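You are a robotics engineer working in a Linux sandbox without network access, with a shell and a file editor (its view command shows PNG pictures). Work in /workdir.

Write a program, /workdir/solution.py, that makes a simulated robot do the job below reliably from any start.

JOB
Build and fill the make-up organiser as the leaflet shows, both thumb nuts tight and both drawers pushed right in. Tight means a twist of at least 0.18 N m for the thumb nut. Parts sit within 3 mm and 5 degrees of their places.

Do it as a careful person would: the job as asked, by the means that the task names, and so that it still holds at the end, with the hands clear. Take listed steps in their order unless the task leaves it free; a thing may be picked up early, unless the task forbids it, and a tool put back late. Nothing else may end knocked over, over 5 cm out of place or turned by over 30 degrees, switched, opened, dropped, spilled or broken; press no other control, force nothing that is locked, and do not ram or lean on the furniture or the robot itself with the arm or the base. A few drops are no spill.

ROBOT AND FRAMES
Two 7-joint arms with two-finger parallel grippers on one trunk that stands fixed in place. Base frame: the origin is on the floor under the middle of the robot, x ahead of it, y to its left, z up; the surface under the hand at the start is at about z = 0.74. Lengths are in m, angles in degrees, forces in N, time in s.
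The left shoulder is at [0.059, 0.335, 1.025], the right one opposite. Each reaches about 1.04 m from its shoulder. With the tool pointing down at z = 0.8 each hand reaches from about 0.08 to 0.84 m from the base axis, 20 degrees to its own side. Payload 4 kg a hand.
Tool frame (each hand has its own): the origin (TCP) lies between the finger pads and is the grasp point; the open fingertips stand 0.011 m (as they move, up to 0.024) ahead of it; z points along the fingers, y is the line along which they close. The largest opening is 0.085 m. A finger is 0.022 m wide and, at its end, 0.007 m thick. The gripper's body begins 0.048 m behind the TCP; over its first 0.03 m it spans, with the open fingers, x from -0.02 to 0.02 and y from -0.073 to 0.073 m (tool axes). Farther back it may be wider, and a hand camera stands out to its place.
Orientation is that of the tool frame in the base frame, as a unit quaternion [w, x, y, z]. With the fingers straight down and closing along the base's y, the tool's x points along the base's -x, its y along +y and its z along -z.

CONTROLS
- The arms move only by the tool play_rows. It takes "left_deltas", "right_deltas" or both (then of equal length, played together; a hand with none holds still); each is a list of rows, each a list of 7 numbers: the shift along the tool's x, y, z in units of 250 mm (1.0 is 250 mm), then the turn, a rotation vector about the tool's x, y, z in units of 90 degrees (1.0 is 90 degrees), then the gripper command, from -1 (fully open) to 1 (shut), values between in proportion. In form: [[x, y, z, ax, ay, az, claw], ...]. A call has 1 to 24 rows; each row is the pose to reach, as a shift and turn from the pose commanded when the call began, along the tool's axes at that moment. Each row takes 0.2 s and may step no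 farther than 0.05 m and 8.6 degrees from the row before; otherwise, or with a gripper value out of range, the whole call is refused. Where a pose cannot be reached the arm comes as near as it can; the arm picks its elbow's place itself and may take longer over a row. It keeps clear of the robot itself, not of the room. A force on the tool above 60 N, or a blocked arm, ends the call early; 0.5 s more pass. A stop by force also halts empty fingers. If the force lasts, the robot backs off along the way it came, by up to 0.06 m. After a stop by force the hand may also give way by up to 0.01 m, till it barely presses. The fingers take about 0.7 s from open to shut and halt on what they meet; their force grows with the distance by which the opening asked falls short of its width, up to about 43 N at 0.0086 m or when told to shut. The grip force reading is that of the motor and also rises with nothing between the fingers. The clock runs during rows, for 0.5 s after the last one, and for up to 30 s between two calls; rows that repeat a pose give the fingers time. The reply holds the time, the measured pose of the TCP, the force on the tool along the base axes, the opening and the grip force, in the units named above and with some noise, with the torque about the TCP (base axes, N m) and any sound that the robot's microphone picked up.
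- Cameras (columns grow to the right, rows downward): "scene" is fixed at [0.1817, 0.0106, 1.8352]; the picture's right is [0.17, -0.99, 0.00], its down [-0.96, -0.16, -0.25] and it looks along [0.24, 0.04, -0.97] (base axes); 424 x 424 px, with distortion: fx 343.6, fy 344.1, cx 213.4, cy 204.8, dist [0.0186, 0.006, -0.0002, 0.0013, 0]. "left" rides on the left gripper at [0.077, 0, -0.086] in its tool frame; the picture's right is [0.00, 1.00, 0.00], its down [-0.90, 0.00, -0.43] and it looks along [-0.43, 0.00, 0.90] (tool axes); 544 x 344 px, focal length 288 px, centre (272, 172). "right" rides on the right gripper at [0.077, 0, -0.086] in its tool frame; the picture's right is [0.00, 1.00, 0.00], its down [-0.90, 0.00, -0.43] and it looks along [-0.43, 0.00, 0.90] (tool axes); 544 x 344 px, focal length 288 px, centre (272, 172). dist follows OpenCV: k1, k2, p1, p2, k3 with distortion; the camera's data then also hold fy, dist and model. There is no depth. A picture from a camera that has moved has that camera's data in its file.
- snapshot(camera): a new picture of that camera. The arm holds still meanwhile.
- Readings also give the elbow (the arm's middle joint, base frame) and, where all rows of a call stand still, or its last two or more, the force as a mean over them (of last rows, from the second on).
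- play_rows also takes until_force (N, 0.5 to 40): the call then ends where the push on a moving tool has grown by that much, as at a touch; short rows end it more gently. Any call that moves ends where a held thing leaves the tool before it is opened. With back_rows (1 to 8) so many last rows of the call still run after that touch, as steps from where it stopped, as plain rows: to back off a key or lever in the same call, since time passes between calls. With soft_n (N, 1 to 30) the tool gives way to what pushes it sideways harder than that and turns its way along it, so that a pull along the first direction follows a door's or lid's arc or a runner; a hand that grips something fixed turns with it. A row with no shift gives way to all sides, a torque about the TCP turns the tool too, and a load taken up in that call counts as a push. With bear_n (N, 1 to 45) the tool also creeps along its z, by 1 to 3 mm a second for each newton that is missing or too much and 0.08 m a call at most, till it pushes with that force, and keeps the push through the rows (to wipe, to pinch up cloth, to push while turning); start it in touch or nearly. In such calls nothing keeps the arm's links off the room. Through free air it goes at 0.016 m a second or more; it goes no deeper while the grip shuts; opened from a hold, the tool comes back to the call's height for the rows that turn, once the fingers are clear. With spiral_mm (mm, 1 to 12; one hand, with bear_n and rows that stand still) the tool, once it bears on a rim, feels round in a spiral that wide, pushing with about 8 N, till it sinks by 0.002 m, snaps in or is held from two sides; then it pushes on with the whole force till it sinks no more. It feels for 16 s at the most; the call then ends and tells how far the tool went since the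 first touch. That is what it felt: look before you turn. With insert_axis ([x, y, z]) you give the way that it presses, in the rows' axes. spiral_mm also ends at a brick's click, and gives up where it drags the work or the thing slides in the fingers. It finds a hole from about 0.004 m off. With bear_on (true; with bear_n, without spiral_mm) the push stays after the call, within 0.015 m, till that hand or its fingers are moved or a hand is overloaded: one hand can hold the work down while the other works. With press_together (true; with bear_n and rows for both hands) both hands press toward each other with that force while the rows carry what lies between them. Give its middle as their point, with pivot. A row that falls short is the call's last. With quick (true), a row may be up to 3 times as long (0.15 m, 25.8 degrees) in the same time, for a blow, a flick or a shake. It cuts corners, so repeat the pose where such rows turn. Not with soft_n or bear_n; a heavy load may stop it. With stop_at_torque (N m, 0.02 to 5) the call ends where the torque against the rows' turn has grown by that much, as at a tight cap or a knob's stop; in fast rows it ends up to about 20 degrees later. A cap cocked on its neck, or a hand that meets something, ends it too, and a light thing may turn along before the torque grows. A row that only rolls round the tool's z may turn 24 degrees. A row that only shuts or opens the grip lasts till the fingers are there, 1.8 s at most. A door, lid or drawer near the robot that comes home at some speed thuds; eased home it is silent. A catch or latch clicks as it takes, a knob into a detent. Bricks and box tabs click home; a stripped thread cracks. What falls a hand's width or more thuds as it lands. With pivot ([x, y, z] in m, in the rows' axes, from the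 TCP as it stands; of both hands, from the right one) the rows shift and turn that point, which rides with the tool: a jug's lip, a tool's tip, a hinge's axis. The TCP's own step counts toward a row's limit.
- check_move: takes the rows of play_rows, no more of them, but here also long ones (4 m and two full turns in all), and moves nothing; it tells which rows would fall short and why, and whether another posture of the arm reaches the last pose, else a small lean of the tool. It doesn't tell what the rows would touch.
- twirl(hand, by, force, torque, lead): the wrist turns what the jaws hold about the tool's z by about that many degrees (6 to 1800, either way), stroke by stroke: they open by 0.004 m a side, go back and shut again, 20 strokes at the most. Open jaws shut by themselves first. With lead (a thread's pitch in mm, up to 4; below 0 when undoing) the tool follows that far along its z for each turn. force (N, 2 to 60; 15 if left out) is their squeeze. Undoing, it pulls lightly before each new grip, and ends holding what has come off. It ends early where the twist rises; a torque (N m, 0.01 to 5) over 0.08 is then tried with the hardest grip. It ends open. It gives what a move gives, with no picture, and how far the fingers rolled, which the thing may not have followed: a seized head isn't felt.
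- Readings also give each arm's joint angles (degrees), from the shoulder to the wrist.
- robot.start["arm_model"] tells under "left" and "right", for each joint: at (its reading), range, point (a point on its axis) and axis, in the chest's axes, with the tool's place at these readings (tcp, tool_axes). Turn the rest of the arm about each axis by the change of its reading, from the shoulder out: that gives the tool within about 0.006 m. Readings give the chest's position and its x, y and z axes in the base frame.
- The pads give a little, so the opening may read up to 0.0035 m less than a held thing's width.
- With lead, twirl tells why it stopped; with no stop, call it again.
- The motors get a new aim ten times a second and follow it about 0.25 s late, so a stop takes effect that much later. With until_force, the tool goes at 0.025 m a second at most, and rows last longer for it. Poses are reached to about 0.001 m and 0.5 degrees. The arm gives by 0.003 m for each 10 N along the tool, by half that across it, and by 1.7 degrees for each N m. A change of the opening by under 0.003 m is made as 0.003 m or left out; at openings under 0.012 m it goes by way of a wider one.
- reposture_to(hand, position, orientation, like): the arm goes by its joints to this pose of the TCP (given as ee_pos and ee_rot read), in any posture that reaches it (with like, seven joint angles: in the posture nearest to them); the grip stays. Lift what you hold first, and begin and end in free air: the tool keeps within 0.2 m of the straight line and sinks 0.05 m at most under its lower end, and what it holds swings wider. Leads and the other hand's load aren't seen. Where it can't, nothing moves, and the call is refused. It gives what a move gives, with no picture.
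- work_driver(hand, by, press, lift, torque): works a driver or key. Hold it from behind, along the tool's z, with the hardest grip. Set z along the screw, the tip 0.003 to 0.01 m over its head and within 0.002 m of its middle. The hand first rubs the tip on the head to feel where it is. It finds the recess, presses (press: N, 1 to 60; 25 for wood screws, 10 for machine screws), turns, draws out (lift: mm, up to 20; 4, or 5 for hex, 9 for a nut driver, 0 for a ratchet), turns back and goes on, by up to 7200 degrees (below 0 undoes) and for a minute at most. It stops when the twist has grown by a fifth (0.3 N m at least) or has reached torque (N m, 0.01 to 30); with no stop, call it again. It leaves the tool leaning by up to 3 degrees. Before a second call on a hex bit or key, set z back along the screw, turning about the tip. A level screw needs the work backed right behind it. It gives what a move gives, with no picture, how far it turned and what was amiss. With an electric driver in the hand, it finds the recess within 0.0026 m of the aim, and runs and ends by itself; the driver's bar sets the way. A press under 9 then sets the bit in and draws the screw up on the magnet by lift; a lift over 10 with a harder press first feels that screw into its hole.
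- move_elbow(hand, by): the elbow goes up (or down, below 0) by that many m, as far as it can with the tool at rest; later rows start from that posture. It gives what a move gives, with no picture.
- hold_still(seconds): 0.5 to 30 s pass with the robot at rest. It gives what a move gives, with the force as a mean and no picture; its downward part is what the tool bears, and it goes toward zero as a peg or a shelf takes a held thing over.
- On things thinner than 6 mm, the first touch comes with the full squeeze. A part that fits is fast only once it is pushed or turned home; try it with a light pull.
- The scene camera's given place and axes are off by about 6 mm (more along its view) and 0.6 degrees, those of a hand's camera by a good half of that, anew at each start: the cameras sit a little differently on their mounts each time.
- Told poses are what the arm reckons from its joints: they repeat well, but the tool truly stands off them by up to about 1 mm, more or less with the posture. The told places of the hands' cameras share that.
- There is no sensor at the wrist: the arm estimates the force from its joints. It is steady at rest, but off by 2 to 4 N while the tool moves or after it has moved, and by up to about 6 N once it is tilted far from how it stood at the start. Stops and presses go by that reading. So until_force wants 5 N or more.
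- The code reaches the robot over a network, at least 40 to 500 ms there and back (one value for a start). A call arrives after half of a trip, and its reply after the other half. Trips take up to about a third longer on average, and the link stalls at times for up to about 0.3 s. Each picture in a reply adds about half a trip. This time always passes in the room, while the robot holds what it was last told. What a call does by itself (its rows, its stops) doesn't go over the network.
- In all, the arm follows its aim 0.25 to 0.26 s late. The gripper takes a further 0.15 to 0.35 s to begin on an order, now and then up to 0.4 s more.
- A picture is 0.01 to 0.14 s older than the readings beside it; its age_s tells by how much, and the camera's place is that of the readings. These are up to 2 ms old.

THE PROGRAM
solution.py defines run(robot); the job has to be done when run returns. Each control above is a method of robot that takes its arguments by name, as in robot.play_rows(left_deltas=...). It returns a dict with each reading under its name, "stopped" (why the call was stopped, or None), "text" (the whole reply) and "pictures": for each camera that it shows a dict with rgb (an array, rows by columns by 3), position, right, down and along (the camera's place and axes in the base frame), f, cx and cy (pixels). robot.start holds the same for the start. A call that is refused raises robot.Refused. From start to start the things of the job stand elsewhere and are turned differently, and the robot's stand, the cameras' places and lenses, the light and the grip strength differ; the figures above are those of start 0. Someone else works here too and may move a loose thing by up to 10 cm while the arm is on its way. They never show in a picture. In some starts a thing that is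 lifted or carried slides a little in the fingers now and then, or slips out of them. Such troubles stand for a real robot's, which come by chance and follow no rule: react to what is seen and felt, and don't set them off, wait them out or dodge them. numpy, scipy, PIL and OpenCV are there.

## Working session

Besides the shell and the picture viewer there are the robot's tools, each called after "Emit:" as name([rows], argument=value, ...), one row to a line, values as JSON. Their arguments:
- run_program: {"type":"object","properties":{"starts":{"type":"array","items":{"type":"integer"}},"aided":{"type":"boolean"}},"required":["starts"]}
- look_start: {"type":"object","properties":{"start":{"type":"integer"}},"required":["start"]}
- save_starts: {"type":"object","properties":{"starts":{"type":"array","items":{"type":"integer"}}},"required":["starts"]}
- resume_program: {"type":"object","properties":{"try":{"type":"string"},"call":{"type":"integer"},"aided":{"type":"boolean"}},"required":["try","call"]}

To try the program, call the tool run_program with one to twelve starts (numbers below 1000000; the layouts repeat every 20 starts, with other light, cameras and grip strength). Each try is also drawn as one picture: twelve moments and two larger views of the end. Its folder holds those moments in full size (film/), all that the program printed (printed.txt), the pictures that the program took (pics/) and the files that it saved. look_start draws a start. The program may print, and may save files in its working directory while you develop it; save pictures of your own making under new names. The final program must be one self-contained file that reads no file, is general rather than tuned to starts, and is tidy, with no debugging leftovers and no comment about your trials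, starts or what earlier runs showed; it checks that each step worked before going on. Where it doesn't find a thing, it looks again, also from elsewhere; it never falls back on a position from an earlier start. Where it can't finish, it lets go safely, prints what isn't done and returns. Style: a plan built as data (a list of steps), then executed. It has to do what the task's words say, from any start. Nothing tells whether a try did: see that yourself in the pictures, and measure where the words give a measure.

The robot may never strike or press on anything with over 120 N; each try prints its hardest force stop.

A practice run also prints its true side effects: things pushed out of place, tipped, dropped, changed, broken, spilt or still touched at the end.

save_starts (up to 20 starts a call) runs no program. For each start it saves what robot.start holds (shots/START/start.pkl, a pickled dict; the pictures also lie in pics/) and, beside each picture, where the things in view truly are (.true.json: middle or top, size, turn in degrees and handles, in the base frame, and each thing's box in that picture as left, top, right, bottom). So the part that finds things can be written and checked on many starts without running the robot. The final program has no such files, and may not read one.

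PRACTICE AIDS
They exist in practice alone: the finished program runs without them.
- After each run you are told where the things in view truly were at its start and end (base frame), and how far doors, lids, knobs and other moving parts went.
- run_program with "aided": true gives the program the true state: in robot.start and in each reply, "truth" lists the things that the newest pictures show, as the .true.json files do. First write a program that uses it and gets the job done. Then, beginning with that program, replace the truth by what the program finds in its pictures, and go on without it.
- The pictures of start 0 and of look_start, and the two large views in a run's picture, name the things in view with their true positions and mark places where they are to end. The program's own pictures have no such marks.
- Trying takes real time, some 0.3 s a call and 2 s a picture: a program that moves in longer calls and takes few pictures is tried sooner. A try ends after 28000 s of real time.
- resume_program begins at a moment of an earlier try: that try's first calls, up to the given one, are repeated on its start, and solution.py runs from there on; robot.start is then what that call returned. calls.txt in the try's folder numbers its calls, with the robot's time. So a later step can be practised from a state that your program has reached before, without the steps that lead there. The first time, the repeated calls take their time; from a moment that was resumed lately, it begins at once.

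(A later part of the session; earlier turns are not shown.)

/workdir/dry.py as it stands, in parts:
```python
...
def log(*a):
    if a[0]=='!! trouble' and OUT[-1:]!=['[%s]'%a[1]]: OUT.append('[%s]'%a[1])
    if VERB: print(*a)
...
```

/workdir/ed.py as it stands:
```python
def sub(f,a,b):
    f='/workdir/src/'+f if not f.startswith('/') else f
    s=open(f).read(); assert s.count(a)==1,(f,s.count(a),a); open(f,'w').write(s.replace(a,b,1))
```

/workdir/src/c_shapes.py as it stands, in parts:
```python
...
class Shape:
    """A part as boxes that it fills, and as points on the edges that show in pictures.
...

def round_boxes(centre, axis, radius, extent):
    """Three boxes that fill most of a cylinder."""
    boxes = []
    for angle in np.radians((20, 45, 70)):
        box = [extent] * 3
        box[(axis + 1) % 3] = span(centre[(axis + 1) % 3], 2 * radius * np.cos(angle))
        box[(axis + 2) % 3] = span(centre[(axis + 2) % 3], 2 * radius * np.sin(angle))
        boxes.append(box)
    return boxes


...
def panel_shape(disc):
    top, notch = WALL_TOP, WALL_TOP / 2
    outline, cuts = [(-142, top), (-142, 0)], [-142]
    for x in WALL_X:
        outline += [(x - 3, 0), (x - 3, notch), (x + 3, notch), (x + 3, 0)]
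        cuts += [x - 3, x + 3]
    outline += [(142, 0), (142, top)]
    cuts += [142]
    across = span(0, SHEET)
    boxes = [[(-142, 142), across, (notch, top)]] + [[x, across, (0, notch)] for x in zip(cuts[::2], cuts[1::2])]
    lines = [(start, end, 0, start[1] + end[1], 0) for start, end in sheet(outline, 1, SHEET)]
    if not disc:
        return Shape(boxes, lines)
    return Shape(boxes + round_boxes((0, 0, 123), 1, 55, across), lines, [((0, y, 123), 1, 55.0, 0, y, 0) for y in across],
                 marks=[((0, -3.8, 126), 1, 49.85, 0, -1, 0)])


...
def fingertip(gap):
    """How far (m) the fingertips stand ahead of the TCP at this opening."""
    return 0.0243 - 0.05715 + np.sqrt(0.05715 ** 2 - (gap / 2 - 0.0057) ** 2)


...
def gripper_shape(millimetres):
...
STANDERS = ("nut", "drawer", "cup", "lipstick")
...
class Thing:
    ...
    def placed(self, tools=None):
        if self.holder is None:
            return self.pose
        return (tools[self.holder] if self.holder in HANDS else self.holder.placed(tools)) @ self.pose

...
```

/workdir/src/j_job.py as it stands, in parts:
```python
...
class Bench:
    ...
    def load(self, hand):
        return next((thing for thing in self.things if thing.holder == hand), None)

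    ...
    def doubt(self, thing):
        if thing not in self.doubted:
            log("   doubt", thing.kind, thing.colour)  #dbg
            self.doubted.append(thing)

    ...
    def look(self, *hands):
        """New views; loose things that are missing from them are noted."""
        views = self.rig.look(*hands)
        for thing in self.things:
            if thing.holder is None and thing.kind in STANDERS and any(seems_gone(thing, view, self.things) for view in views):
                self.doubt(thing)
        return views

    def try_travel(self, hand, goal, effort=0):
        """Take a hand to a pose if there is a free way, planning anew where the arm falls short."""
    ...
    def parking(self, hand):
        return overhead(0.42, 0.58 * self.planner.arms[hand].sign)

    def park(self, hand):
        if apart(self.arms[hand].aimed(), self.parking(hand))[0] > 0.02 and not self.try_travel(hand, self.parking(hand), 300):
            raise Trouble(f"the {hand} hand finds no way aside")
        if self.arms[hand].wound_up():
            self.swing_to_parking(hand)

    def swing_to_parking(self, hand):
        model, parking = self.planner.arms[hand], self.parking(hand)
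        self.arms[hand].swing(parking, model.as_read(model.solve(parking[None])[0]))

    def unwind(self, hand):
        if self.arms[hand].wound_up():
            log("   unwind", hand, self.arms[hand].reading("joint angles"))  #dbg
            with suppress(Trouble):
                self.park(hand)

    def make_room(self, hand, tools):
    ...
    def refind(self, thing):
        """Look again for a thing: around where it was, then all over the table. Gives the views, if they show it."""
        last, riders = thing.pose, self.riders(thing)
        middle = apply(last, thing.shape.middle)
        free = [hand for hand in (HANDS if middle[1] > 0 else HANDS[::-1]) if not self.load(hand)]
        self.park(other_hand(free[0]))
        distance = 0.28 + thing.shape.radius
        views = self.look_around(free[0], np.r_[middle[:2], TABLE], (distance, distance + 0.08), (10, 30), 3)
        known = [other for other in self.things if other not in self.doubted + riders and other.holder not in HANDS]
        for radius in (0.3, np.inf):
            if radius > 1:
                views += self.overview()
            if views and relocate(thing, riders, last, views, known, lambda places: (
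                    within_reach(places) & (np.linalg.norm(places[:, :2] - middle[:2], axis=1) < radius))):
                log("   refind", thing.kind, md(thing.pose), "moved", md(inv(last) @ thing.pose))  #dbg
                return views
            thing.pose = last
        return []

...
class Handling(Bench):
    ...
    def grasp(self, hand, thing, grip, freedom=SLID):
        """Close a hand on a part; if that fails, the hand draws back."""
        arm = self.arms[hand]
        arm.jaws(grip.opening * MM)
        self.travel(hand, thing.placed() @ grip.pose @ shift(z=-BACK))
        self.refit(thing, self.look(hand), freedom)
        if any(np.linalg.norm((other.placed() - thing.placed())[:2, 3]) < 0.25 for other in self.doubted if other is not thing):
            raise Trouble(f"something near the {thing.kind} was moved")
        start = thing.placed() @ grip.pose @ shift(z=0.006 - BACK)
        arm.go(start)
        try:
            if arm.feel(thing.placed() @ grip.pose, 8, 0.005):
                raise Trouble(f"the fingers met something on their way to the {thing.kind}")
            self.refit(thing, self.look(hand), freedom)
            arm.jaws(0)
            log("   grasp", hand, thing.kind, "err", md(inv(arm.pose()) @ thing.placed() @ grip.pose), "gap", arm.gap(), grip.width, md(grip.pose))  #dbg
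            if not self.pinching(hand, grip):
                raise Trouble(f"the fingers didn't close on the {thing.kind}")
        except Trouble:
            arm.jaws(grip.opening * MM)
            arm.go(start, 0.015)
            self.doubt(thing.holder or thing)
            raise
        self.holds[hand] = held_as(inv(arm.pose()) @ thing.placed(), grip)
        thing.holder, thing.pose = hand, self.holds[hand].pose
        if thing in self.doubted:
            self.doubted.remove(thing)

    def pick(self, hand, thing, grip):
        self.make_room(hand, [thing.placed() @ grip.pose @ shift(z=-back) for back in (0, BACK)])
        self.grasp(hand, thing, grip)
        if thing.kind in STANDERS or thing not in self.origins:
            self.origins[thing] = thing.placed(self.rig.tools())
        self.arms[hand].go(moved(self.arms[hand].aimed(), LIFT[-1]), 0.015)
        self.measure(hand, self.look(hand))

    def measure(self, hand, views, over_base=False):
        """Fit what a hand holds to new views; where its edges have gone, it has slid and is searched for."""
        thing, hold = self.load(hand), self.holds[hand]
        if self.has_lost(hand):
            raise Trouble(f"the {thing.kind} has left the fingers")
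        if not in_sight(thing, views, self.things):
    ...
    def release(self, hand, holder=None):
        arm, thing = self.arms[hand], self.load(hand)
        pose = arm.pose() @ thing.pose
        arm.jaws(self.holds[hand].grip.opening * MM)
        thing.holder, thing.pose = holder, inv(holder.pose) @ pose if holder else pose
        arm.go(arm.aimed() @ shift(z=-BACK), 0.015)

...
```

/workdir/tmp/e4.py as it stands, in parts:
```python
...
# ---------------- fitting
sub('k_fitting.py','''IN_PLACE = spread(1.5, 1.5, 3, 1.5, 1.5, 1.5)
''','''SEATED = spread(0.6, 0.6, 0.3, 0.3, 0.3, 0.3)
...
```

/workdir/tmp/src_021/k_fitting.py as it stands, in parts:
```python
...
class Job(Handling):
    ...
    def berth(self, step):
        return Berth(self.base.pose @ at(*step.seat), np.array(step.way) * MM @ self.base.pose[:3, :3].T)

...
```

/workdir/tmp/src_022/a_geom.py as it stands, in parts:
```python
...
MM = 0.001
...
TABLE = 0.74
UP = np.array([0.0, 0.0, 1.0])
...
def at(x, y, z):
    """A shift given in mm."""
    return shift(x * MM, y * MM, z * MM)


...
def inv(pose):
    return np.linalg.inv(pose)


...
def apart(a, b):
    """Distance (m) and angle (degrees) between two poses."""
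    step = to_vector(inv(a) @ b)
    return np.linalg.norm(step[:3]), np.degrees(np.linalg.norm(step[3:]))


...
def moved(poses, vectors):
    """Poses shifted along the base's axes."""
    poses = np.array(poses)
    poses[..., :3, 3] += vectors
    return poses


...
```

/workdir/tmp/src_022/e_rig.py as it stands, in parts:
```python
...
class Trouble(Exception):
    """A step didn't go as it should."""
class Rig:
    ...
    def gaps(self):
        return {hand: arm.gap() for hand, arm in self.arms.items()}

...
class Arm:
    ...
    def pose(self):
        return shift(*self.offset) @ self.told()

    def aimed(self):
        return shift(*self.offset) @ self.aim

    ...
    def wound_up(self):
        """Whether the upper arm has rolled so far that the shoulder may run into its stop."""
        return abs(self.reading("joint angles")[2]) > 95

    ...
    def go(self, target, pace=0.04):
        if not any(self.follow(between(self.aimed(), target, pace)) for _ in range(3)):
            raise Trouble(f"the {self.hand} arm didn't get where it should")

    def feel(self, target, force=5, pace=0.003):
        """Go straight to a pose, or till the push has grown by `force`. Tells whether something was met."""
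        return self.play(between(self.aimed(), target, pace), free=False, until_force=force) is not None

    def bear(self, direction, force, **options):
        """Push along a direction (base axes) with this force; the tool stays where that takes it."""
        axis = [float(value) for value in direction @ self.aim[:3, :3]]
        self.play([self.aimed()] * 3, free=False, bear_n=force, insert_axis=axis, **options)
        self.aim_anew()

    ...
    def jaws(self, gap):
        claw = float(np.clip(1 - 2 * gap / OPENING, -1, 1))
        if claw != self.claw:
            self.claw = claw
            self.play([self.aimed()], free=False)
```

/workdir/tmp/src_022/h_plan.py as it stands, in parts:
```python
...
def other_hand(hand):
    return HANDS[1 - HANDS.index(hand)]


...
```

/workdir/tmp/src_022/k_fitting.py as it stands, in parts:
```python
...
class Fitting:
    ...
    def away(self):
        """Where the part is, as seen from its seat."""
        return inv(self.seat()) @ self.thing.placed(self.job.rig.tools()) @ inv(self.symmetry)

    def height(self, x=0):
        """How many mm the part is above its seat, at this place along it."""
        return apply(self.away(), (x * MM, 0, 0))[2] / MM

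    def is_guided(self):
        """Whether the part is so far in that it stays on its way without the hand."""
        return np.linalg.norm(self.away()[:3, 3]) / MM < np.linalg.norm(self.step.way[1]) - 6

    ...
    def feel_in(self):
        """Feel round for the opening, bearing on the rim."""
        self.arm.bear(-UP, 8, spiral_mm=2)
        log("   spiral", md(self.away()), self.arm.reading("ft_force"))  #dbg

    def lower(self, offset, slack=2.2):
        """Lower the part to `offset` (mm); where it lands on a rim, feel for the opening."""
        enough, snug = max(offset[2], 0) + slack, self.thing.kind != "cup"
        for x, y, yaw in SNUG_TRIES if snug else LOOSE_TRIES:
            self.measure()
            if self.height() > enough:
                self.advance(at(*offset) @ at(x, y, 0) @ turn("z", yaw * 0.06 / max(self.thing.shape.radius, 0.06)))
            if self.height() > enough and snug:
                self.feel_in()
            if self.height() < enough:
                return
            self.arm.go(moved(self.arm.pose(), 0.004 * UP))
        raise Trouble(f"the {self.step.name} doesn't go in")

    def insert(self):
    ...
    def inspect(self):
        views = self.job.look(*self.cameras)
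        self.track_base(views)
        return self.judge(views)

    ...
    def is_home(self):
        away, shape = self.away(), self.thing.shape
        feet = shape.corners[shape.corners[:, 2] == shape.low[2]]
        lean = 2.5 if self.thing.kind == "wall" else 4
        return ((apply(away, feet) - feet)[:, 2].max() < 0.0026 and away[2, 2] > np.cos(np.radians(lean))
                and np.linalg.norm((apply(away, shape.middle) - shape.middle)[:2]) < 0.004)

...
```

View /workdir/tmp/m.png

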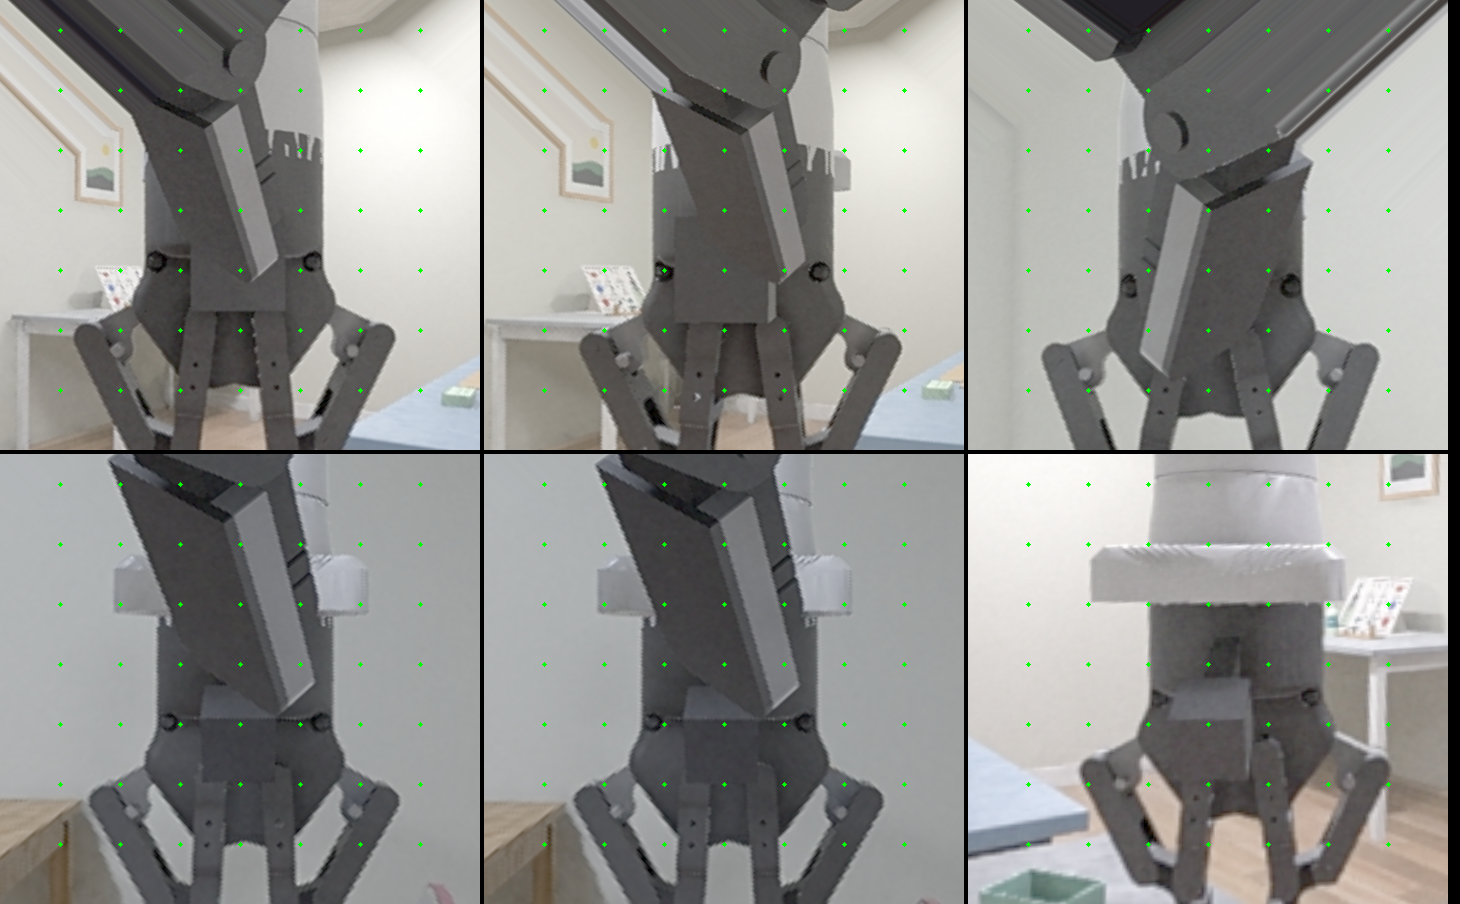

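```bash
cd /workdir && cat src/h_plan.py | sed -n 1,296p; cat src/b_arm.py; grep -n gripper_shape src/*.py | cut -c1-150
```

```text
# ---------------------------------------------------------------- planning moves

ROOMY = 0.025
BACK = 0.05
LIFT = np.array([0 * UP, 0.03 * UP])
TRUNK = Shape([[(-300, 150), (-450, 450), (0, 1150)]])
TABLE_TOP = Shape([[(0, 1500), (-1500, 1500), (-700, 0)]])


class Berth(NamedTuple):
    """A pose for a part, and the shifts that lead from there out into free air."""
    pose: np.ndarray
    way: np.ndarray

    def shifts(self):
        return np.vstack([self.way[:1]] + [np.linspace(a, b, 3)[1:] for a, b in zip(self.way, self.way[1:])])


class Meeting(NamedTuple):
    """A pose in the air at which the other hand takes a part over, and its grip."""
    pose: np.ndarray
    grip: Grip


@lru_cache(None)
def limb_shape(length):
    return Shape([[span(0, 100), span(0, 100), (-length / MM - 30, 50)]])


def other_hand(hand):
    return HANDS[1 - HANDS.index(hand)]


def cheapest(costs, count):
    """The indices of the least finite costs."""
    order = np.argsort(costs, axis=None, kind="stable")[:count]
    return [np.unravel_index(index, costs.shape) for index in order if np.isfinite(costs.flat[index])]


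class Planner:
    """Tells which poses and ways are free, from the things known and the arms' build."""

    def __init__(self, start, things):
        self.things = things
        self.arms = {hand: Kinematics(start, hand) for hand in HANDS}
        self.ignored = []
        self.area = None

    def obstacles(self, moving=None):
        return [(thing.shape, thing.placed()) for thing in self.things
                if thing.holder not in HANDS and thing is not moving and thing not in self.ignored]

    def clearance(self, shape, poses, obstacles):
        gaps = np.full(len(poses), 0.04)
        for other, pose in obstacles + [(TABLE_TOP, shift(z=TABLE)), (TRUNK, np.eye(4))]:
            gaps = np.minimum(gaps, separation(shape, poses, other, pose))
        return gaps

    def room(self, hand, tools):
        """The least room of the joints (degrees) at each of the poses, whatever the stack's shape."""
        arm = self.arms[hand]
        return arm.room(arm.solve(tools.reshape(-1, 4, 4))).reshape(tools.shape[:-2])

    def limbs(self, hand, tools):
        """The forearm's and the upper arm's shapes and poses."""
        arm = self.arms[hand]
        elbows, wrists = arm.bones(arm.solve(tools))
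        limbs = []
        for start, end, length in ((elbows, wrists, arm.fore), (arm.shoulder, elbows, arm.upper)):
            along = unit(end - start)
            across = unit(np.cross(along, (0.01, 0.02, 1)))
            poses = np.tile(np.eye(4), (len(tools), 1, 1))
            poses[:, :3, :3], poses[:, :3, 3] = np.stack([across, np.cross(along, across), along], 2), end
            limbs.append((limb_shape(length), poses))
        return limbs

    def hand_clearance(self, hand, tools, opening, obstacles):
        """How far the gripper and the forearm stay from everything at each of these poses."""
        gaps = self.clearance(gripper_shape(opening), tools, obstacles)
        forearm, poses = self.limbs(hand, tools)[0]
        for other, pose in obstacles:
            gaps = np.minimum(gaps, separation(forearm, poses, other, pose))
        return gaps

    def arm_clearance(self, hand, tools, load, other):
        """How far an arm and its load stay from the other arm, which is given as (tool pose, load)."""
        def bodies(name, poses, held):
            return (self.limbs(name, poses) + [(gripper_shape(60), poses)]
                    + ([(held.shape, poses @ held.pose)] if held else []))
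        theirs = bodies(other_hand(hand), other[0][None], other[1])
        return np.min([separation(shape, poses, their, pose[0], 0.1)
                       for shape, poses in bodies(hand, tools, load) for their, pose in theirs], 0)

    def is_blocked(self, thing, berth):
        """Whether another loose part lies in a thing's way to its berth."""
        poses = np.array([moved(berth.pose, step) for step in berth.shifts()])
        return any(separation(thing.shape, poses, other.shape, other.pose).min() < 0 for other in self.things
                   if other.holder is None and other.kind in PARTS and other not in [thing] + self.ignored)

    def rate(self, hand, thing, grips, berth):
        """The cost of each grip on a part that comes to a berth or leaves it; inf where it can't be done."""
        tools = berth.pose @ np.array([grip.pose for grip in grips])
        carried = np.stack([moved(tools, step) for step in berth.shifts()], 1)
        emptied = np.stack([carried[:, 0] @ shift(z=-back) for back in (0, BACK / 2, BACK)], 1)
        room = self.room(hand, np.concatenate([carried, emptied], 1)).min(1)
        gaps, obstacles = np.where((room > 0) & (tools[:, 2, 2] < -0.25), 0.04, -1), self.obstacles(thing)
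        for stack, sizes in ((emptied, [grip.opening for grip in grips]), (carried, [grip.width for grip in grips])):
            for size in set(sizes):
                some = (gaps > 0.0012) & (np.array(sizes) == size)
                if some.any():
                    least = self.hand_clearance(hand, stack[some].reshape(-1, 4, 4), size, obstacles)
                    gaps[some] = np.minimum(gaps[some], least.reshape(some.sum(), -1).min(1))
        costs = (np.array([grip.cost for grip in grips]) / 2 + 3 * (1 + tools[:, 2, 2]) - 1.5 * self.arms[hand].sign * tools[:, 1, 3]
                 + 1.5 * np.exp(-np.maximum(room, 0) / 10) + np.exp(-np.maximum(gaps, 0) / 0.004))
        return np.where(gaps > 0.0012, costs, np.inf)

    def rate_seatings(self, hand, thing, grips, berth):
        """Costs by symmetry of the part (rows) and grip (columns). A nut is turned, so the tool must stand upright on it."""
        turned = [grip._replace(pose=symmetry @ grip.pose) for symmetry in symmetries(thing.kind) for grip in grips]
        costs = self.rate(hand, thing, turned, berth).reshape(-1, len(grips))
        askew = [thing.kind == "nut" and grip.pose[2, 2] > -0.985 for grip in grips]
        return np.where(np.logical_or(askew, self.is_blocked(thing, berth)), np.inf, costs)

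    def route(self, hand, start, spin, goal, opening, load=None, other=None, moving=None, effort=0):
        """Rows that lead from one tool pose to another through free air, or None.

        The hand leaves and arrives along straight lines; between those its joints move evenly.
        Where that finds no roomy way, up to `effort` ways that bulge out at random are tried.
        """
        arm, obstacles = self.arms[hand], self.obstacles(moving)

        def clearance(tools):
            gaps = self.hand_clearance(hand, tools, opening, obstacles)
            if load:
                gaps = np.minimum(gaps, self.clearance(load.shape, tools @ load.pose, obstacles))
            if other:
                gaps = np.minimum(gaps, self.arm_clearance(hand, tools, load, other) * 0.5)
            return gaps

        def lowness(pose):
            """A cost for crossing the table so low that a thing that was moved meanwhile could be in the way."""
            lowest = apply(pose @ load.pose, load.shape.corners)[:, 2].min() if load else np.inf
            crossing = np.linalg.norm((goal - start)[:2, 3]) > 0.1
            return 0.2 * (crossing and min(lowest, pose[2, 3] - 0.025) < TABLE + 0.105)

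        def exits(pose):
            inward = unit((arm.shoulder - pose[:3, 3]) * (1, 1, 0))
            least = min(clearance(pose[None])[0] - 0.0005, 0.008)
            found = [(lowness(pose), np.zeros((0, 4, 4)), pose)] if least >= 0.008 else []
            back, slant = -pose[:3, 2], unit(UP + inward)
            for first, second in ((UP, UP), (back, UP), (UP, slant), (unit(2 * UP + inward),) * 2, (back, slant),
                                  (unit(UP + 2 * inward), slant), (back, back)):
                line = moved([pose] * 11, np.cumsum([0.02 * first] * 3 + [0.03 * second] * 8, 0))
                gaps, room = clearance(line), arm.room(arm.solve(line) * (1, 1, 1, 1, 1, 0))
                good = np.cumprod((gaps >= least) & (room > -3))
                found += [(0.03 * index + 0.001 * len(found) + lowness(line[index]), line[:index + 1], line[index])
                          for index in (1, 2, 4, 6, 8, 10) if good[index] and gaps[index] > 0.012]
            return found

        pairs = sorted(product(exits(start), exits(goal)), key=lambda pair: pair[0][0] + pair[1][0])
        random, best = np.random.default_rng(0), (0.008, None)
        courses = [(pair, np.zeros(6)) for pair in pairs[:6] + pairs[6::max(len(pairs) // 30, 1)] + pairs[-3:]]
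        courses += [(pairs[random.integers(len(pairs))], random.normal(0, (10, 8, 8, 15, 10, 30)) * index / effort * 2)
                    for index in range(effort if pairs else 0)]
        for ((_, out, first), (_, back, last)), bulge in courses:
            ends = arm.solve(np.array([first, last]))
            ends[0, 5] = spin + wrap(ends[0, 5] - spin)

            def joints(shares):
                return ends[0] + np.outer(shares, ends[1] - ends[0]) + np.outer(np.sin(np.pi * shares), bulge)

            if bulge.any() and best[0] > 0.016:
                break
            if arm.room(joints(np.linspace(0, 1, 9))).min() < min(arm.room(ends).min() - 1, 5):
                continue
            fine = arm.forward(joints(np.linspace(0, 1, 40)))
            steps = np.maximum(np.linalg.norm(np.diff(fine[:, :3, 3], axis=0), axis=1) / 0.04,
                               Rotation.from_matrix((inv(fine[:-1]) @ fine[1:])[:, :3, :3]).magnitude() / np.radians(7.2))
            travel = np.r_[0, np.cumsum(steps)]
            shares = np.interp(np.linspace(0, travel[-1], 2 * int(travel[-1]) + 3), travel, np.linspace(0, 1, 40))
            middle = arm.forward(joints(shares))
            gaps = clearance(middle)
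            away = np.linalg.norm(middle[:, None, :3, 3] - middle[[0, -1], :3, 3], axis=2)
            least = (gaps + np.maximum(ROOMY + 0.002 - gaps[[0, -1]] - 0.3 * away, 0).max(1)).min()
            if least > best[0] and gaps.min() > 0.006:
                best = (least, np.concatenate([out, middle[2::2], back[-2::-1], [goal]]))
            if best[0] >= ROOMY:
                break
        return best[1]

    def can_carry(self, hand, thing, grip, start, goal):
        """Whether a part can be carried from one pose to another in this grip."""
        start, goal = start @ grip.pose, goal @ grip.pose
        spin = self.arms[hand].solve(start[None])[0, 5]
        return self.route(hand, start, spin, goal, grip.width, Thing(thing.kind, inv(grip.pose)), moving=thing) is not None

    def twist(self, hand, starts, goals):
        """A cost for how far the wrist has to spin between tool poses."""
        spins = [self.arms[hand].solve(poses.reshape(-1, 4, 4))[:, 5].reshape(poses.shape[:-2]) for poses in (starts, goals)]
        return np.abs(spins[1] - spins[0]) / 250

    def seating(self, hand, thing, grip, start, berth):
        """The berth, turned so that a part held in this grip can be brought there from `start`, or None."""
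        goals = berth.pose @ np.array(symmetries(thing.kind))
        costs = self.rate_seatings(hand, thing, [grip], berth)[:, 0] + self.twist(hand, start @ grip.pose, goals @ grip.pose)
        for index, in cheapest(costs, 3):
            if self.can_carry(hand, thing, grip, start, moved(goals[index], berth.way[-1])):
                return Berth(goals[index], berth.way)
        return None

    def good_grips(self, hand, thing, berth, count):
        grips = grips_of(thing.kind)
        return [grips[index] for index, in cheapest(self.rate_seatings(hand, thing, grips, berth).min(0), count)]

    def spot(self, hand, thing, grip, start, takers, shunned=None):
        """A free berth on the table for a held part, from which one of the takers (hand, grip) can fetch it."""
        grid = np.array(list(product(np.arange(0.2, 0.8, 0.025), np.arange(-0.6, 0.6, 0.025))))
        grid = grid[[cv2.pointPolygonTest(self.area, (x, y), True) > thing.shape.radius / 2 for x, y in grid]]
        if shunned is not None:
            grid = grid[np.linalg.norm(grid[:, None] - shunned[:, :2], axis=2).min(1) > 0.16]
        poses = np.array([flat(x, y, TABLE, yaw) for x, y in grid for yaw in range(0, 360, 30)]).reshape(-1, 4, 4)
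        gaps = np.min([separation(thing.shape, poses, *pair) for pair in self.obstacles(thing)], 0)
        poses, gaps = poses[gaps > 0.012], np.minimum(gaps[gaps > 0.012], 0.04)
        if not len(poses) or not takers:
            return None
        rooms = np.array([self.room(name, poses @ other.pose) for name, other in takers])
        rooms = np.minimum(np.minimum(rooms, self.room(hand, poses @ grip.pose)), 25)
        costs = -rooms / 25 - gaps / 0.03 + np.linalg.norm(poses[:, :3, 3] - start[:3, 3], axis=1)
        costs = np.where(rooms > 3, costs + 0.05 * np.arange(len(takers))[:, None], np.inf)
        for index, in cheapest(costs.min(0), 60):
            berth, (name, other) = Berth(poses[index], LIFT), takers[costs[:, index].argmin()]
            if (np.isfinite(self.rate(hand, thing, [grip], berth) + self.rate(name, thing, [other], berth))[0]
                    and self.can_carry(hand, thing, grip, start, moved(berth.pose, LIFT[-1]))):
                return berth
        return None

    def meeting(self, hand, thing, grip, start, offered):
        """A meeting at which the other hand takes a held part over in one of the offered grips, or None."""
        taker, obstacles = other_hand(hand), self.obstacles(thing)
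        turns = np.concatenate([euler("zx", *np.array(list(product(range(0, 360, 15), (0, 90, -90)))).T),
                                Rotation.random(200, random_state=0).as_matrix()])
        poses = np.array([frame(place, rotation) for rotation in turns
                          for place in product((0.38, 0.48), (-0.1, 0, 0.1), (1.0, 1.08))]) @ shift(*-thing.shape.middle)
        poses = poses[np.min([self.room(hand, poses @ grip.pose @ shift(z=-back)) for back in (0, BACK)], 0) > 5]
        backs = np.array([shift(z=-back) for back in (0, BACK / 2, BACK)])
        apart_by = np.array([min(separation(gripper_shape(other.opening), other.pose @ backs, gripper_shape(grip.opening),
                                            grip.pose @ back).min() for back in backs) for other in offered])
        costs = np.where(apart_by > 0.012, 0.02 * np.arange(len(offered)) - 50 * np.minimum(apart_by, 0.04), np.inf)
        for index, in cheapest(costs, 6) if len(poses) else []:
            given, taken = poses @ grip.pose, poses @ offered[index].pose
            rooms = np.minimum(self.room(hand, given), self.room(taker, taken[:, None] @ backs).min(1))
            costs = np.where(rooms > 5, given[:, 2, 2] + taken[:, 2, 2] - np.minimum(rooms, 25) / 25, np.inf)
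            for which, in cheapest(costs, 60):
                limbs = [self.limbs(name, tools[which][None]) for name, tools in ((hand, given), (taker, taken))]
                if (min(separation(*first, second[0], second[1][0], 0.1)[0] for first, second in product(*limbs)) > 0.06
                        and self.hand_clearance(taker, taken[which] @ backs, offered[index].opening, obstacles).min() > 0.03
                        and self.clearance(thing.shape, poses[which][None], obstacles)[0] > 0.03
                        and self.can_carry(hand, thing, grip, start, poses[which])):
                    return Meeting(poses[which], offered[index])
        return None

    def detour(self, hand, thing, grip, start, offers):
        """Where a held part goes so as to change its grip for one of the offers (hand: grips), or None."""
        if thing.kind in STANDERS:
            berth = self.spot(hand, thing, grip, start, [(name, other) for name in HANDS for other in offers[name][:12]])
            if berth:
                return berth
        return self.meeting(hand, thing, grip, start, offers[other_hand(hand)]) if offers[other_hand(hand)] else None

    def offers(self, thing, berth):
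        return {hand: self.good_grips(hand, thing, berth, 80) for hand in HANDS}

    def fetching(self, things, berth):
        """Which hand is to pick up which of the things, and in which grip, for it to get to the berth; or None."""
        grips, goals = grips_of(things[0].kind), berth.pose @ np.array(symmetries(things[0].kind))
        held = np.array([grip.pose for grip in grips])
        takes = np.array([[self.rate(hand, thing, grips, Berth(thing.placed(), LIFT)) for hand in HANDS] for thing in things])
        puts = np.array([self.rate_seatings(hand, things[0], grips, berth) for hand in HANDS])
        twists = np.array([[self.twist(hand, thing.placed() @ held, goals[:, None] @ held) for hand in HANDS] for thing in things])
        for which, side, index in cheapest((takes[:, :, None] + puts + twists).min(2), 12):
            thing, hand = things[which], HANDS[side]
            if self.seating(hand, thing, grips[index], moved(thing.placed(), LIFT[-1]), berth):
                return hand, thing, grips[index]
        offers = self.offers(things[0], berth)
        for side in HANDS:
            if things[0].kind not in STANDERS and not offers[other_hand(side)]:
                takes[:, HANDS.index(side)] = np.inf
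        candidates = cheapest(takes, 200)
        for which, side, index in candidates[:4] + candidates[4::5] if any(offers.values()) else []:
            thing, hand = things[which], HANDS[side]
            if self.detour(hand, thing, grips[index], moved(thing.placed(), LIFT[-1]), offers):
                return hand, thing, grips[index]
        return None



# ---------------------------------------------------------------- the arms

CAMERA_MOUNT = frame((0.077, 0.0, -0.086), rot("y", -25.5) @ rot("z", 90))
OPENING = 0.085


def euler(axes, *angles):
    return Rotation.from_euler(axes, np.stack(angles, -1), degrees=True).as_matrix()


class Kinematics:
    """An arm as shoulder, elbow and wrist, with the elbow up: enough to tell what it reaches, and how.

    Its joints are pan, lift, elbow, roll, bend and spin, in degrees. Poses and joints come in stacks.
    """

    LOW = np.array([-110, -40, 9, -110, 12, -163])
    HIGH = np.array([110, 110, 138, 110, 112, 163])

    def __init__(self, start, hand):
        model = start["arm_model"][hand]
        points = np.array(model["point"])
        self.sign = 1 if hand == "left" else -1
        self.shoulder = np.array(start["chest position"]) + [points[0, 0], points[0, 1], points[1, 2]]
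        self.upper = np.linalg.norm(points[3] - points[1])
        self.fore = np.linalg.norm(points[5] - points[3])
        self.hand = np.linalg.norm(np.array(model["tcp"]) - points[5])

    def solve(self, poses):
        x, y, z = (poses[:, :3, 3] - self.hand * poses[:, :3, 2] - self.shoulder).T
        cosine = (x * x + y * y + z * z - self.upper ** 2 - self.fore ** 2) / (2 * self.upper * self.fore)
        elbow = np.arccos(np.clip(cosine, -1, 1))
        lift = np.arctan2(np.hypot(x, y), z) - np.arctan2(np.sin(elbow), self.upper / self.fore + np.cos(elbow))
        pan, lift, elbow = np.degrees([np.arctan2(y, x), lift, elbow])
        wrist = euler("ZY", pan, lift + elbow).transpose(0, 2, 1) @ poses[:, :3, :3] * (-1, -1, 1)
        roll, bend, spin = np.degrees([np.arctan2(wrist[:, 1, 2], wrist[:, 0, 2]), np.arccos(np.clip(wrist[:, 2, 2], -1, 1)),
                                       np.arctan2(wrist[:, 2, 1], -wrist[:, 2, 0])])
        return np.stack([pan, lift, elbow, roll, bend, spin], 1)

    def room(self, joints):
        """How many degrees are left to the nearest joint's stop; those of a stretching elbow count half."""
        return np.minimum((joints - self.LOW) * (1, 1, 0.5, 1, 1, 1), self.HIGH - joints).min(1)

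    def bones(self, joints):
        """The places of the elbow and the wrist."""
        pan, lift, elbow = joints.T[:3]
        middle = self.shoulder + self.upper * euler("ZY", pan, lift)[:, :, 2]
        return middle, middle + self.fore * euler("ZY", pan, lift + elbow)[:, :, 2]

    def forward(self, joints):
        pan, lift, elbow, roll, bend, spin = joints.T
        poses = np.tile(np.eye(4), (len(joints), 1, 1))
        poses[:, :3, :3] = euler("ZY", pan, lift + elbow) @ euler("ZYZ", roll, bend, spin + 180)
        poses[:, :3, 3] = self.bones(joints)[1] + self.hand * poses[:, :3, 2]
        return poses

    def as_read(self, joints):
        """One set of joints as the arm's seven readings."""
        pan, lift, elbow, roll, bend, spin = joints
        return [float(angle) for angle in (-self.sign * pan, lift, 0, elbow, self.sign * roll, bend, self.sign * spin)]
src/c_shapes.py:253:def gripper_shape(millimetres):
src/d_fit.py:16:        self.grippers = {name: gripper_shape(round(gaps[name] / MM)) for name in HANDS}
src/g_grips.py:51:                fitting = np.flatnonzero(separation(gripper_shape(opening), poses, SHAPES[kind], np.eye(4)) > 0.0012)
src/g_grips.py:62:    shown &= ~hidden(shape.points, camera[:3, 3], [(shape, np.eye(4), -0.0002), (gripper_shape(width), tool, 0.0008)])
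src/g_grips.py:76:        touching = np.flatnonzero(separation(gripper_shape(0), poses, SHAPES[kind], np.eye(4)) < 0)
src/h_plan.py:81:        gaps = self.clearance(gripper_shape(opening), tools, obstacles)
src/h_plan.py:90:            return (self.limbs(name, poses) + [(gripper_shape(60), poses)]
src/h_plan.py:248:        apart_by = np.array([min(separation(gripper_shape(other.opening), other.pose @ backs, gripper_shape(grip.opening),
src/j_job.py:127:        blockers += [(gripper_shape(30), tool, 0) for tool, _ in others[:2]]
```

```bash
cd /workdir && python - <<'EOF'
from ed import sub
sub('c_shapes.py','''def gripper_shape(millimetres):
    half, tip = millimetres / 2, fingertip(millimetres * MM) / MM
    boxes = [[(-20, 20), (-40, 40), (-80, -48)], [(-40, 40), (-45, 45), (-310, -78)],
             [(40, 92), (-48, 48), (-125, -92)]]
''','''def gripper_shape(millimetres, camera=True):
    """The hand at this opening; without the camera's housing, as that camera sees it."""
    half, tip = millimetres / 2, fingertip(millimetres * MM) / MM
    boxes = [[(-20, 20), (-40, 40), (-80, -48)], [(-40, 40), (-45, 45), (-310, -78)], [(-57, -30), (-17, 17), (-119, -81)],
             [(30, 84), (-44, 44), (-167, -136)]] + [[(36, 100), (-14, 14), (-126, -81)]] * camera
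''')
sub('d_fit.py','gripper_shape(round(gaps[name] / MM))','gripper_shape(round(gaps[name] / MM), name != hand)')
sub('g_grips.py','(gripper_shape(width), tool, 0.0008)','(gripper_shape(width, False), tool, 0.0008)')
sub('c_shapes.py','''def round_boxes(centre, axis, radius, extent):
    """Three boxes that fill most of a cylinder."""
    boxes = []
    for angle in np.radians((20, 45, 70)):
''','''def round_boxes(centre, axis, radius, extent, angles=(20, 45, 70)):
    """Boxes that fill most of a cylinder."""
    boxes = []
    for angle in np.radians(angles):
''')
sub('c_shapes.py','''    return Shape(boxes + round_boxes((0, 0, 123), 1, 55, across), lines, [((0, y, 123), 1, 55.0, 0, y, 0) for y in across],
                 marks=[((0, -3.8, 126), 1, 49.85, 0, -1, 0)])''','''    boxes += round_boxes((0, 0, 123), 1, 55, across, range(12, 79, 11))
    rims, glass = [((0, y, 123), 1, 55.0, 0, y, 0) for y in across], ((0, -3.8, 126), 1, 49.85, 0, -1, 0)
    return Shape(boxes, lines, rims, marks=[glass])''')
sub('h_plan.py','''        self.ignored = []
        self.area = None
''','''        self.ignored, self.failed_grips = [], []
        self.area = None
''')
sub('h_plan.py','''                 + 1.5 * np.exp(-np.maximum(room, 0) / 10) + np.exp(-np.maximum(gaps, 0) / 0.004))
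''','''                 + 1.5 * np.exp(-np.maximum(room, 0) / 10) + np.exp(-np.maximum(gaps, 0) / 0.004))
        for failed in [berth.pose @ grip.pose for other, grip in self.failed_grips if other is thing]:
            costs += np.linalg.norm((tools - failed)[:, :3] @ (0, 0, -0.06, 1), axis=1) < 0.018
''')
sub('j_job.py','''            arm.go(start, 0.015)
            self.doubt(thing.holder or thing)
''','''            arm.go(start, 0.015)
            self.planner.failed_grips.append((thing, grip))
            self.doubt(thing.holder or thing)
''')
sub('j_job.py','''        self.measure(hand, self.look(hand))
        arm.go(moved(berth.pose, 0.024 * UP) @ inv(thing.pose))
        arm.feel(moved(berth.pose, -0.001 * UP) @ inv(thing.pose))
        if (arm.pose() @ thing.pose - berth.pose)[2, 3] > 0.003:
            arm.bear(-UP, 6, spiral_mm=2)
        self.release(hand)
''','''        for reach in (2, 4, 6):
            self.measure(hand, self.look(hand))
            arm.go(moved(berth.pose, 0.024 * UP) @ inv(thing.pose))
            arm.feel(moved(berth.pose, -0.001 * UP) @ inv(thing.pose))
            if (arm.pose() @ thing.pose - berth.pose)[2, 3] > 0.003:
                arm.bear(-UP, 6, spiral_mm=reach)
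            if (arm.pose() @ thing.pose - berth.pose)[2, 3] < 0.006 or thing.kind in STANDERS:
                break
        self.release(hand)
''')
sub('j_job.py','''        if apart(self.arms[hand].aimed(), self.parking(hand))[0] > 0.02 and not self.try_travel(hand, self.parking(hand), 300):
            raise Trouble(f"the {hand} hand finds no way aside")
        if self.arms[hand].wound_up():
            self.swing_to_parking(hand)
''','''        arm, parking = self.arms[hand], self.parking(hand)
        there = apart(arm.aimed(), parking)[0] < 0.02 or self.try_travel(hand, parking, 300)
        if not there and (self.load(hand) or arm.pose()[2, 3] < TABLE + 0.27):
            raise Trouble(f"the {hand} hand finds no way aside")
        if not there or arm.wound_up():
            self.swing_to_parking(hand)
''')
sub('j_job.py','''        self.park(other_hand(free[0]))
        distance''','''        with suppress(Trouble):
            self.park(other_hand(free[0]))
        distance''')
sub('k_fitting.py','''np.linalg.norm(self.step.way[1]) - 6''','''np.linalg.norm(self.step.way[1]) - 8''')
sub('k_fitting.py','''            if self.height() > enough and snug:
                self.feel_in()
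            if self.height() < enough:
                return
            self.arm.go(moved(self.arm.pose(), 0.004 * UP))
        raise Trouble(f"the {self.step.name} doesn't go in")
''','''            landed = self.height()
            if landed > enough and snug:
                self.feel_in()
            if self.height() < enough:
                return
            if offset[2] < 0 and self.is_guided() and self.height() > landed - 6 and self.settles():
                return
            self.arm.go(moved(self.arm.pose(), 0.006 * UP))
        raise Trouble(f"the {self.step.name} doesn't go in")

    def settles(self):
        """Open the fingers and see whether the part is home without them; if not, they take it again."""
        thing, held = self.thing, self.thing.pose
        self.arm.jaws(self.job.holds[self.hand].grip.opening * MM)
        thing.holder, thing.pose = self.job.base, at(*self.step.seat) @ self.away() @ self.symmetry
        home = False
        with suppress(Trouble):
            home = self.inspect() > 0.5 and self.is_home()
        log("   settles", home)  #dbg
        thing.holder, thing.pose = self.hand, inv(self.arm.pose()) @ thing.placed() if home else held
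        if not home:
            self.arm.jaws(0)
        return home
''')
EOF
sed -n '/def settles/,/return home/p' src/k_fitting.py >/dev/null; cat dry.py | head -80
```

```text
"""dry.py N...  kinematic dry run of the plan on layout N (tmp/worldN.pkl);  dry.py RUN:CALL from a checkpoint"""
import glob,pickle,sys,time,traceback
for f in sorted(glob.glob('/workdir/src/*.py')): exec(compile(open(f).read(),f,'exec'),globals())
np.set_printoptions(precision=2,suppress=True,linewidth=180)
DEV={}; VERB='-v' in sys.argv; OUT=[]
def log(*a):
    if a[0]=='!! trouble' and OUT[-1:]!=['[%s]'%a[1]]: OUT.append('[%s]'%a[1])
    if VERB: print(*a)
def md(T): v=to_vector(T); return np.round(np.r_[v[:3]*1000,np.degrees(v[3:])],1)
def called(*a): pass
def pictured(*a): pass
def checkpoint(job,tag): log('==',tag)
def fit(freedom,*a,**k): return {t:1.0 for t in freedom}
def locate(*a,**k): return 1,1
def seems_gone(*a): return False
def in_sight(*a): return True
def relocate(*a): return True
class Fake:
    class Refused(Exception): pass
    def __init__(s,model,tools):
        s.model=model; s.tools=dict(tools); s.gap={h:.085 for h in HANDS}; s.width={h:0 for h in HANDS}; s.kin={h:Kinematics(model,h) for h in HANDS}; s.rows=0
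        s.start={**model,**s.read()}
    def read(s):
        r={'stopped':None,'text':'','clock':s.rows*.2}
        for h in HANDS:
            T=s.tools[h]; x,y,z,w=Rotation.from_matrix(T[:3,:3]).as_quat(); j=s.kin[h].solve(T[None])
            r.update({h+'_ee_pos':T[:3,3].copy(),h+'_ee_rot':[w,x,y,z],h+'_finger_gap':s.gap[h],h+'_joint angles':s.kin[h].as_read(j[0]),h+'_elbow':s.kin[h].bones(j)[0][0],h+'_ft_force':[0,0,0],h+'_wrist_torque':[0,0,0],h+'_finger_force':0})
        return r
    def play_rows(s,**k):
        for h in HANDS:
            if h+'_deltas' in k:
                R=np.array(k[h+'_deltas']); s.rows+=len(R)+3
                P=[np.eye(4)]+[from_vector(np.r_[r[:3]*.25,r[3:6]*np.pi/2]) for r in R]
                for a,b in zip(P,P[1:]):
                    d,an=apart(a,b)
                    if d>.05 or an>8.6 and not (d<.005 and an<24): raise s.Refused('step %.3f %.1f'%(d,an))
                s.tools[h]=s.tools[h]@P[-1]; s.gap[h]=(1-R[-1,6])/2*.085 or s.width[h]
        return s.read()
    def hold_still(s,**k): s.rows+=3; return s.read()
    def move_elbow(s,**k): return s.read()
    def twirl(s,hand,**k): s.gap[hand]=.035; return {**s.read(),'stopped':'torque asked'}
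    def snapshot(s,camera):
        C=s.tools[camera]@CAMERA_MOUNT; s.rows+=2
        return {'pictures':{camera:dict(rgb=np.zeros((8,8,3)),f=288,cx=272,cy=172,position=C[:3,3],right=C[:3,0],down=C[:3,1],along=C[:3,2])}}
def note(x): OUT.append(x); log('##',x)
def spy(cls,name,fn):
    old=getattr(cls,name)
    def new(self,*a,**k):
        return fn(old,self,*a,**k)
    setattr(cls,name,new)
def _grasp(old,self,hand,thing,grip,*a,**k):
    self.rig.robot.width[hand]=grip.width*MM; note(hand[0].upper()+thing.kind[:2]); return old(self,hand,thing,grip,*a,**k)
def _watch(old,self,*a,**k):
    r=old(self,*a,**k)
    if not r: note('(blind)')
    return r
spy(Job,'release',lambda old,self,hand,*a:(old(self,hand,*a),self.rig.robot.width.update({hand:0}))[0]); spy(Job,'grasp',_grasp); spy(Job,'watch',_watch)
spy(Job,'hand_over',lambda old,self,*a:(note('(over)'),old(self,*a))[1]); spy(Job,'set_down',lambda old,self,*a:(note('(down)'),old(self,*a))[1])
if os.path.exists('/workdir/dry_patch.py') if (os:=__import__('os')) else 0: exec(open('/workdir/dry_patch.py').read())
MODEL=pickle.load(open('/workdir/shots/0/start.pkl','rb')); MODEL={k:MODEL[k] for k in ('arm_model','chest position')}
def from_state(run,call):
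    st=pickle.load(open(glob.glob(f'/workdir/runs/{run}*')[0]+'/states.pkl','rb'))[int(call)]
    job=Job(Fake(st['model'],{h:shift(*o)@aim for h,(o,aim,c) in st['arms'].items()}))
    job.things+=[Thing(k,p,c) for k,c,p,h in st['things']]
    for t,(k,c,p,h) in zip(job.things,st['things']): t.holder=job.things[h] if isinstance(h,int) else h
    job.base=job.things[0]; job.planner.level=job.base.pose[2,3]-.016; e=st['extra']; job.holds={h:Hold(Grip(*g),p) for h,(g,p,s) in e['holds'].items()} if 'doubted' in e else {}; job.planner.area=e['area']; job.seated={k:Fitting(job,'left',p,job.things[i],inv(at(*p.seat))@job.things[i].pose) for k,i in e['seated'].items() for p in PLAN if p.name==k}; job.origins={t:t.placed(job.rig.tools()) for t in job.things}
    for h in HANDS:
        if job.load(h): job.rig.robot.width[h]=job.rig.robot.gap[h]=job.holds[h].grip.width*MM; job.arms[h].claw=1
    job.rig.call('hold_still'); return job
def from_layout(n):
    job=Job(Fake(MODEL,{h:overhead(.42,.58*(1 if h=='left' else -1)) for h in HANDS})); rack=None
    for k,c,p in pickle.load(open(f'/workdir/tmp/world{n}.pkl','rb')):
        if k not in('wall','mirror','divider'): d=TABLE+rests_of(k)[0][2,3]-p[2,3]
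        p=shift(z=d)@p; t=Thing(k,p,c); job.things.append(t)
        if 'rack' in k: rack=t
        if k in('wall','mirror','divider'): t.holder,t.pose=rack,inv(rack.pose)@p
        if k=='deck': job.things.append(Thing('deck rest',p@shift(z=-.011)))
    job.base=job.things[0]; job.planner.level=job.base.pose[2,3]-.016; job.planner.area=cv2.convexHull(np.array([t.placed()[:2,3] for t in job.things],np.float32)); return job
if __name__=='__main__':
    for a in sys.argv[1:]:
```

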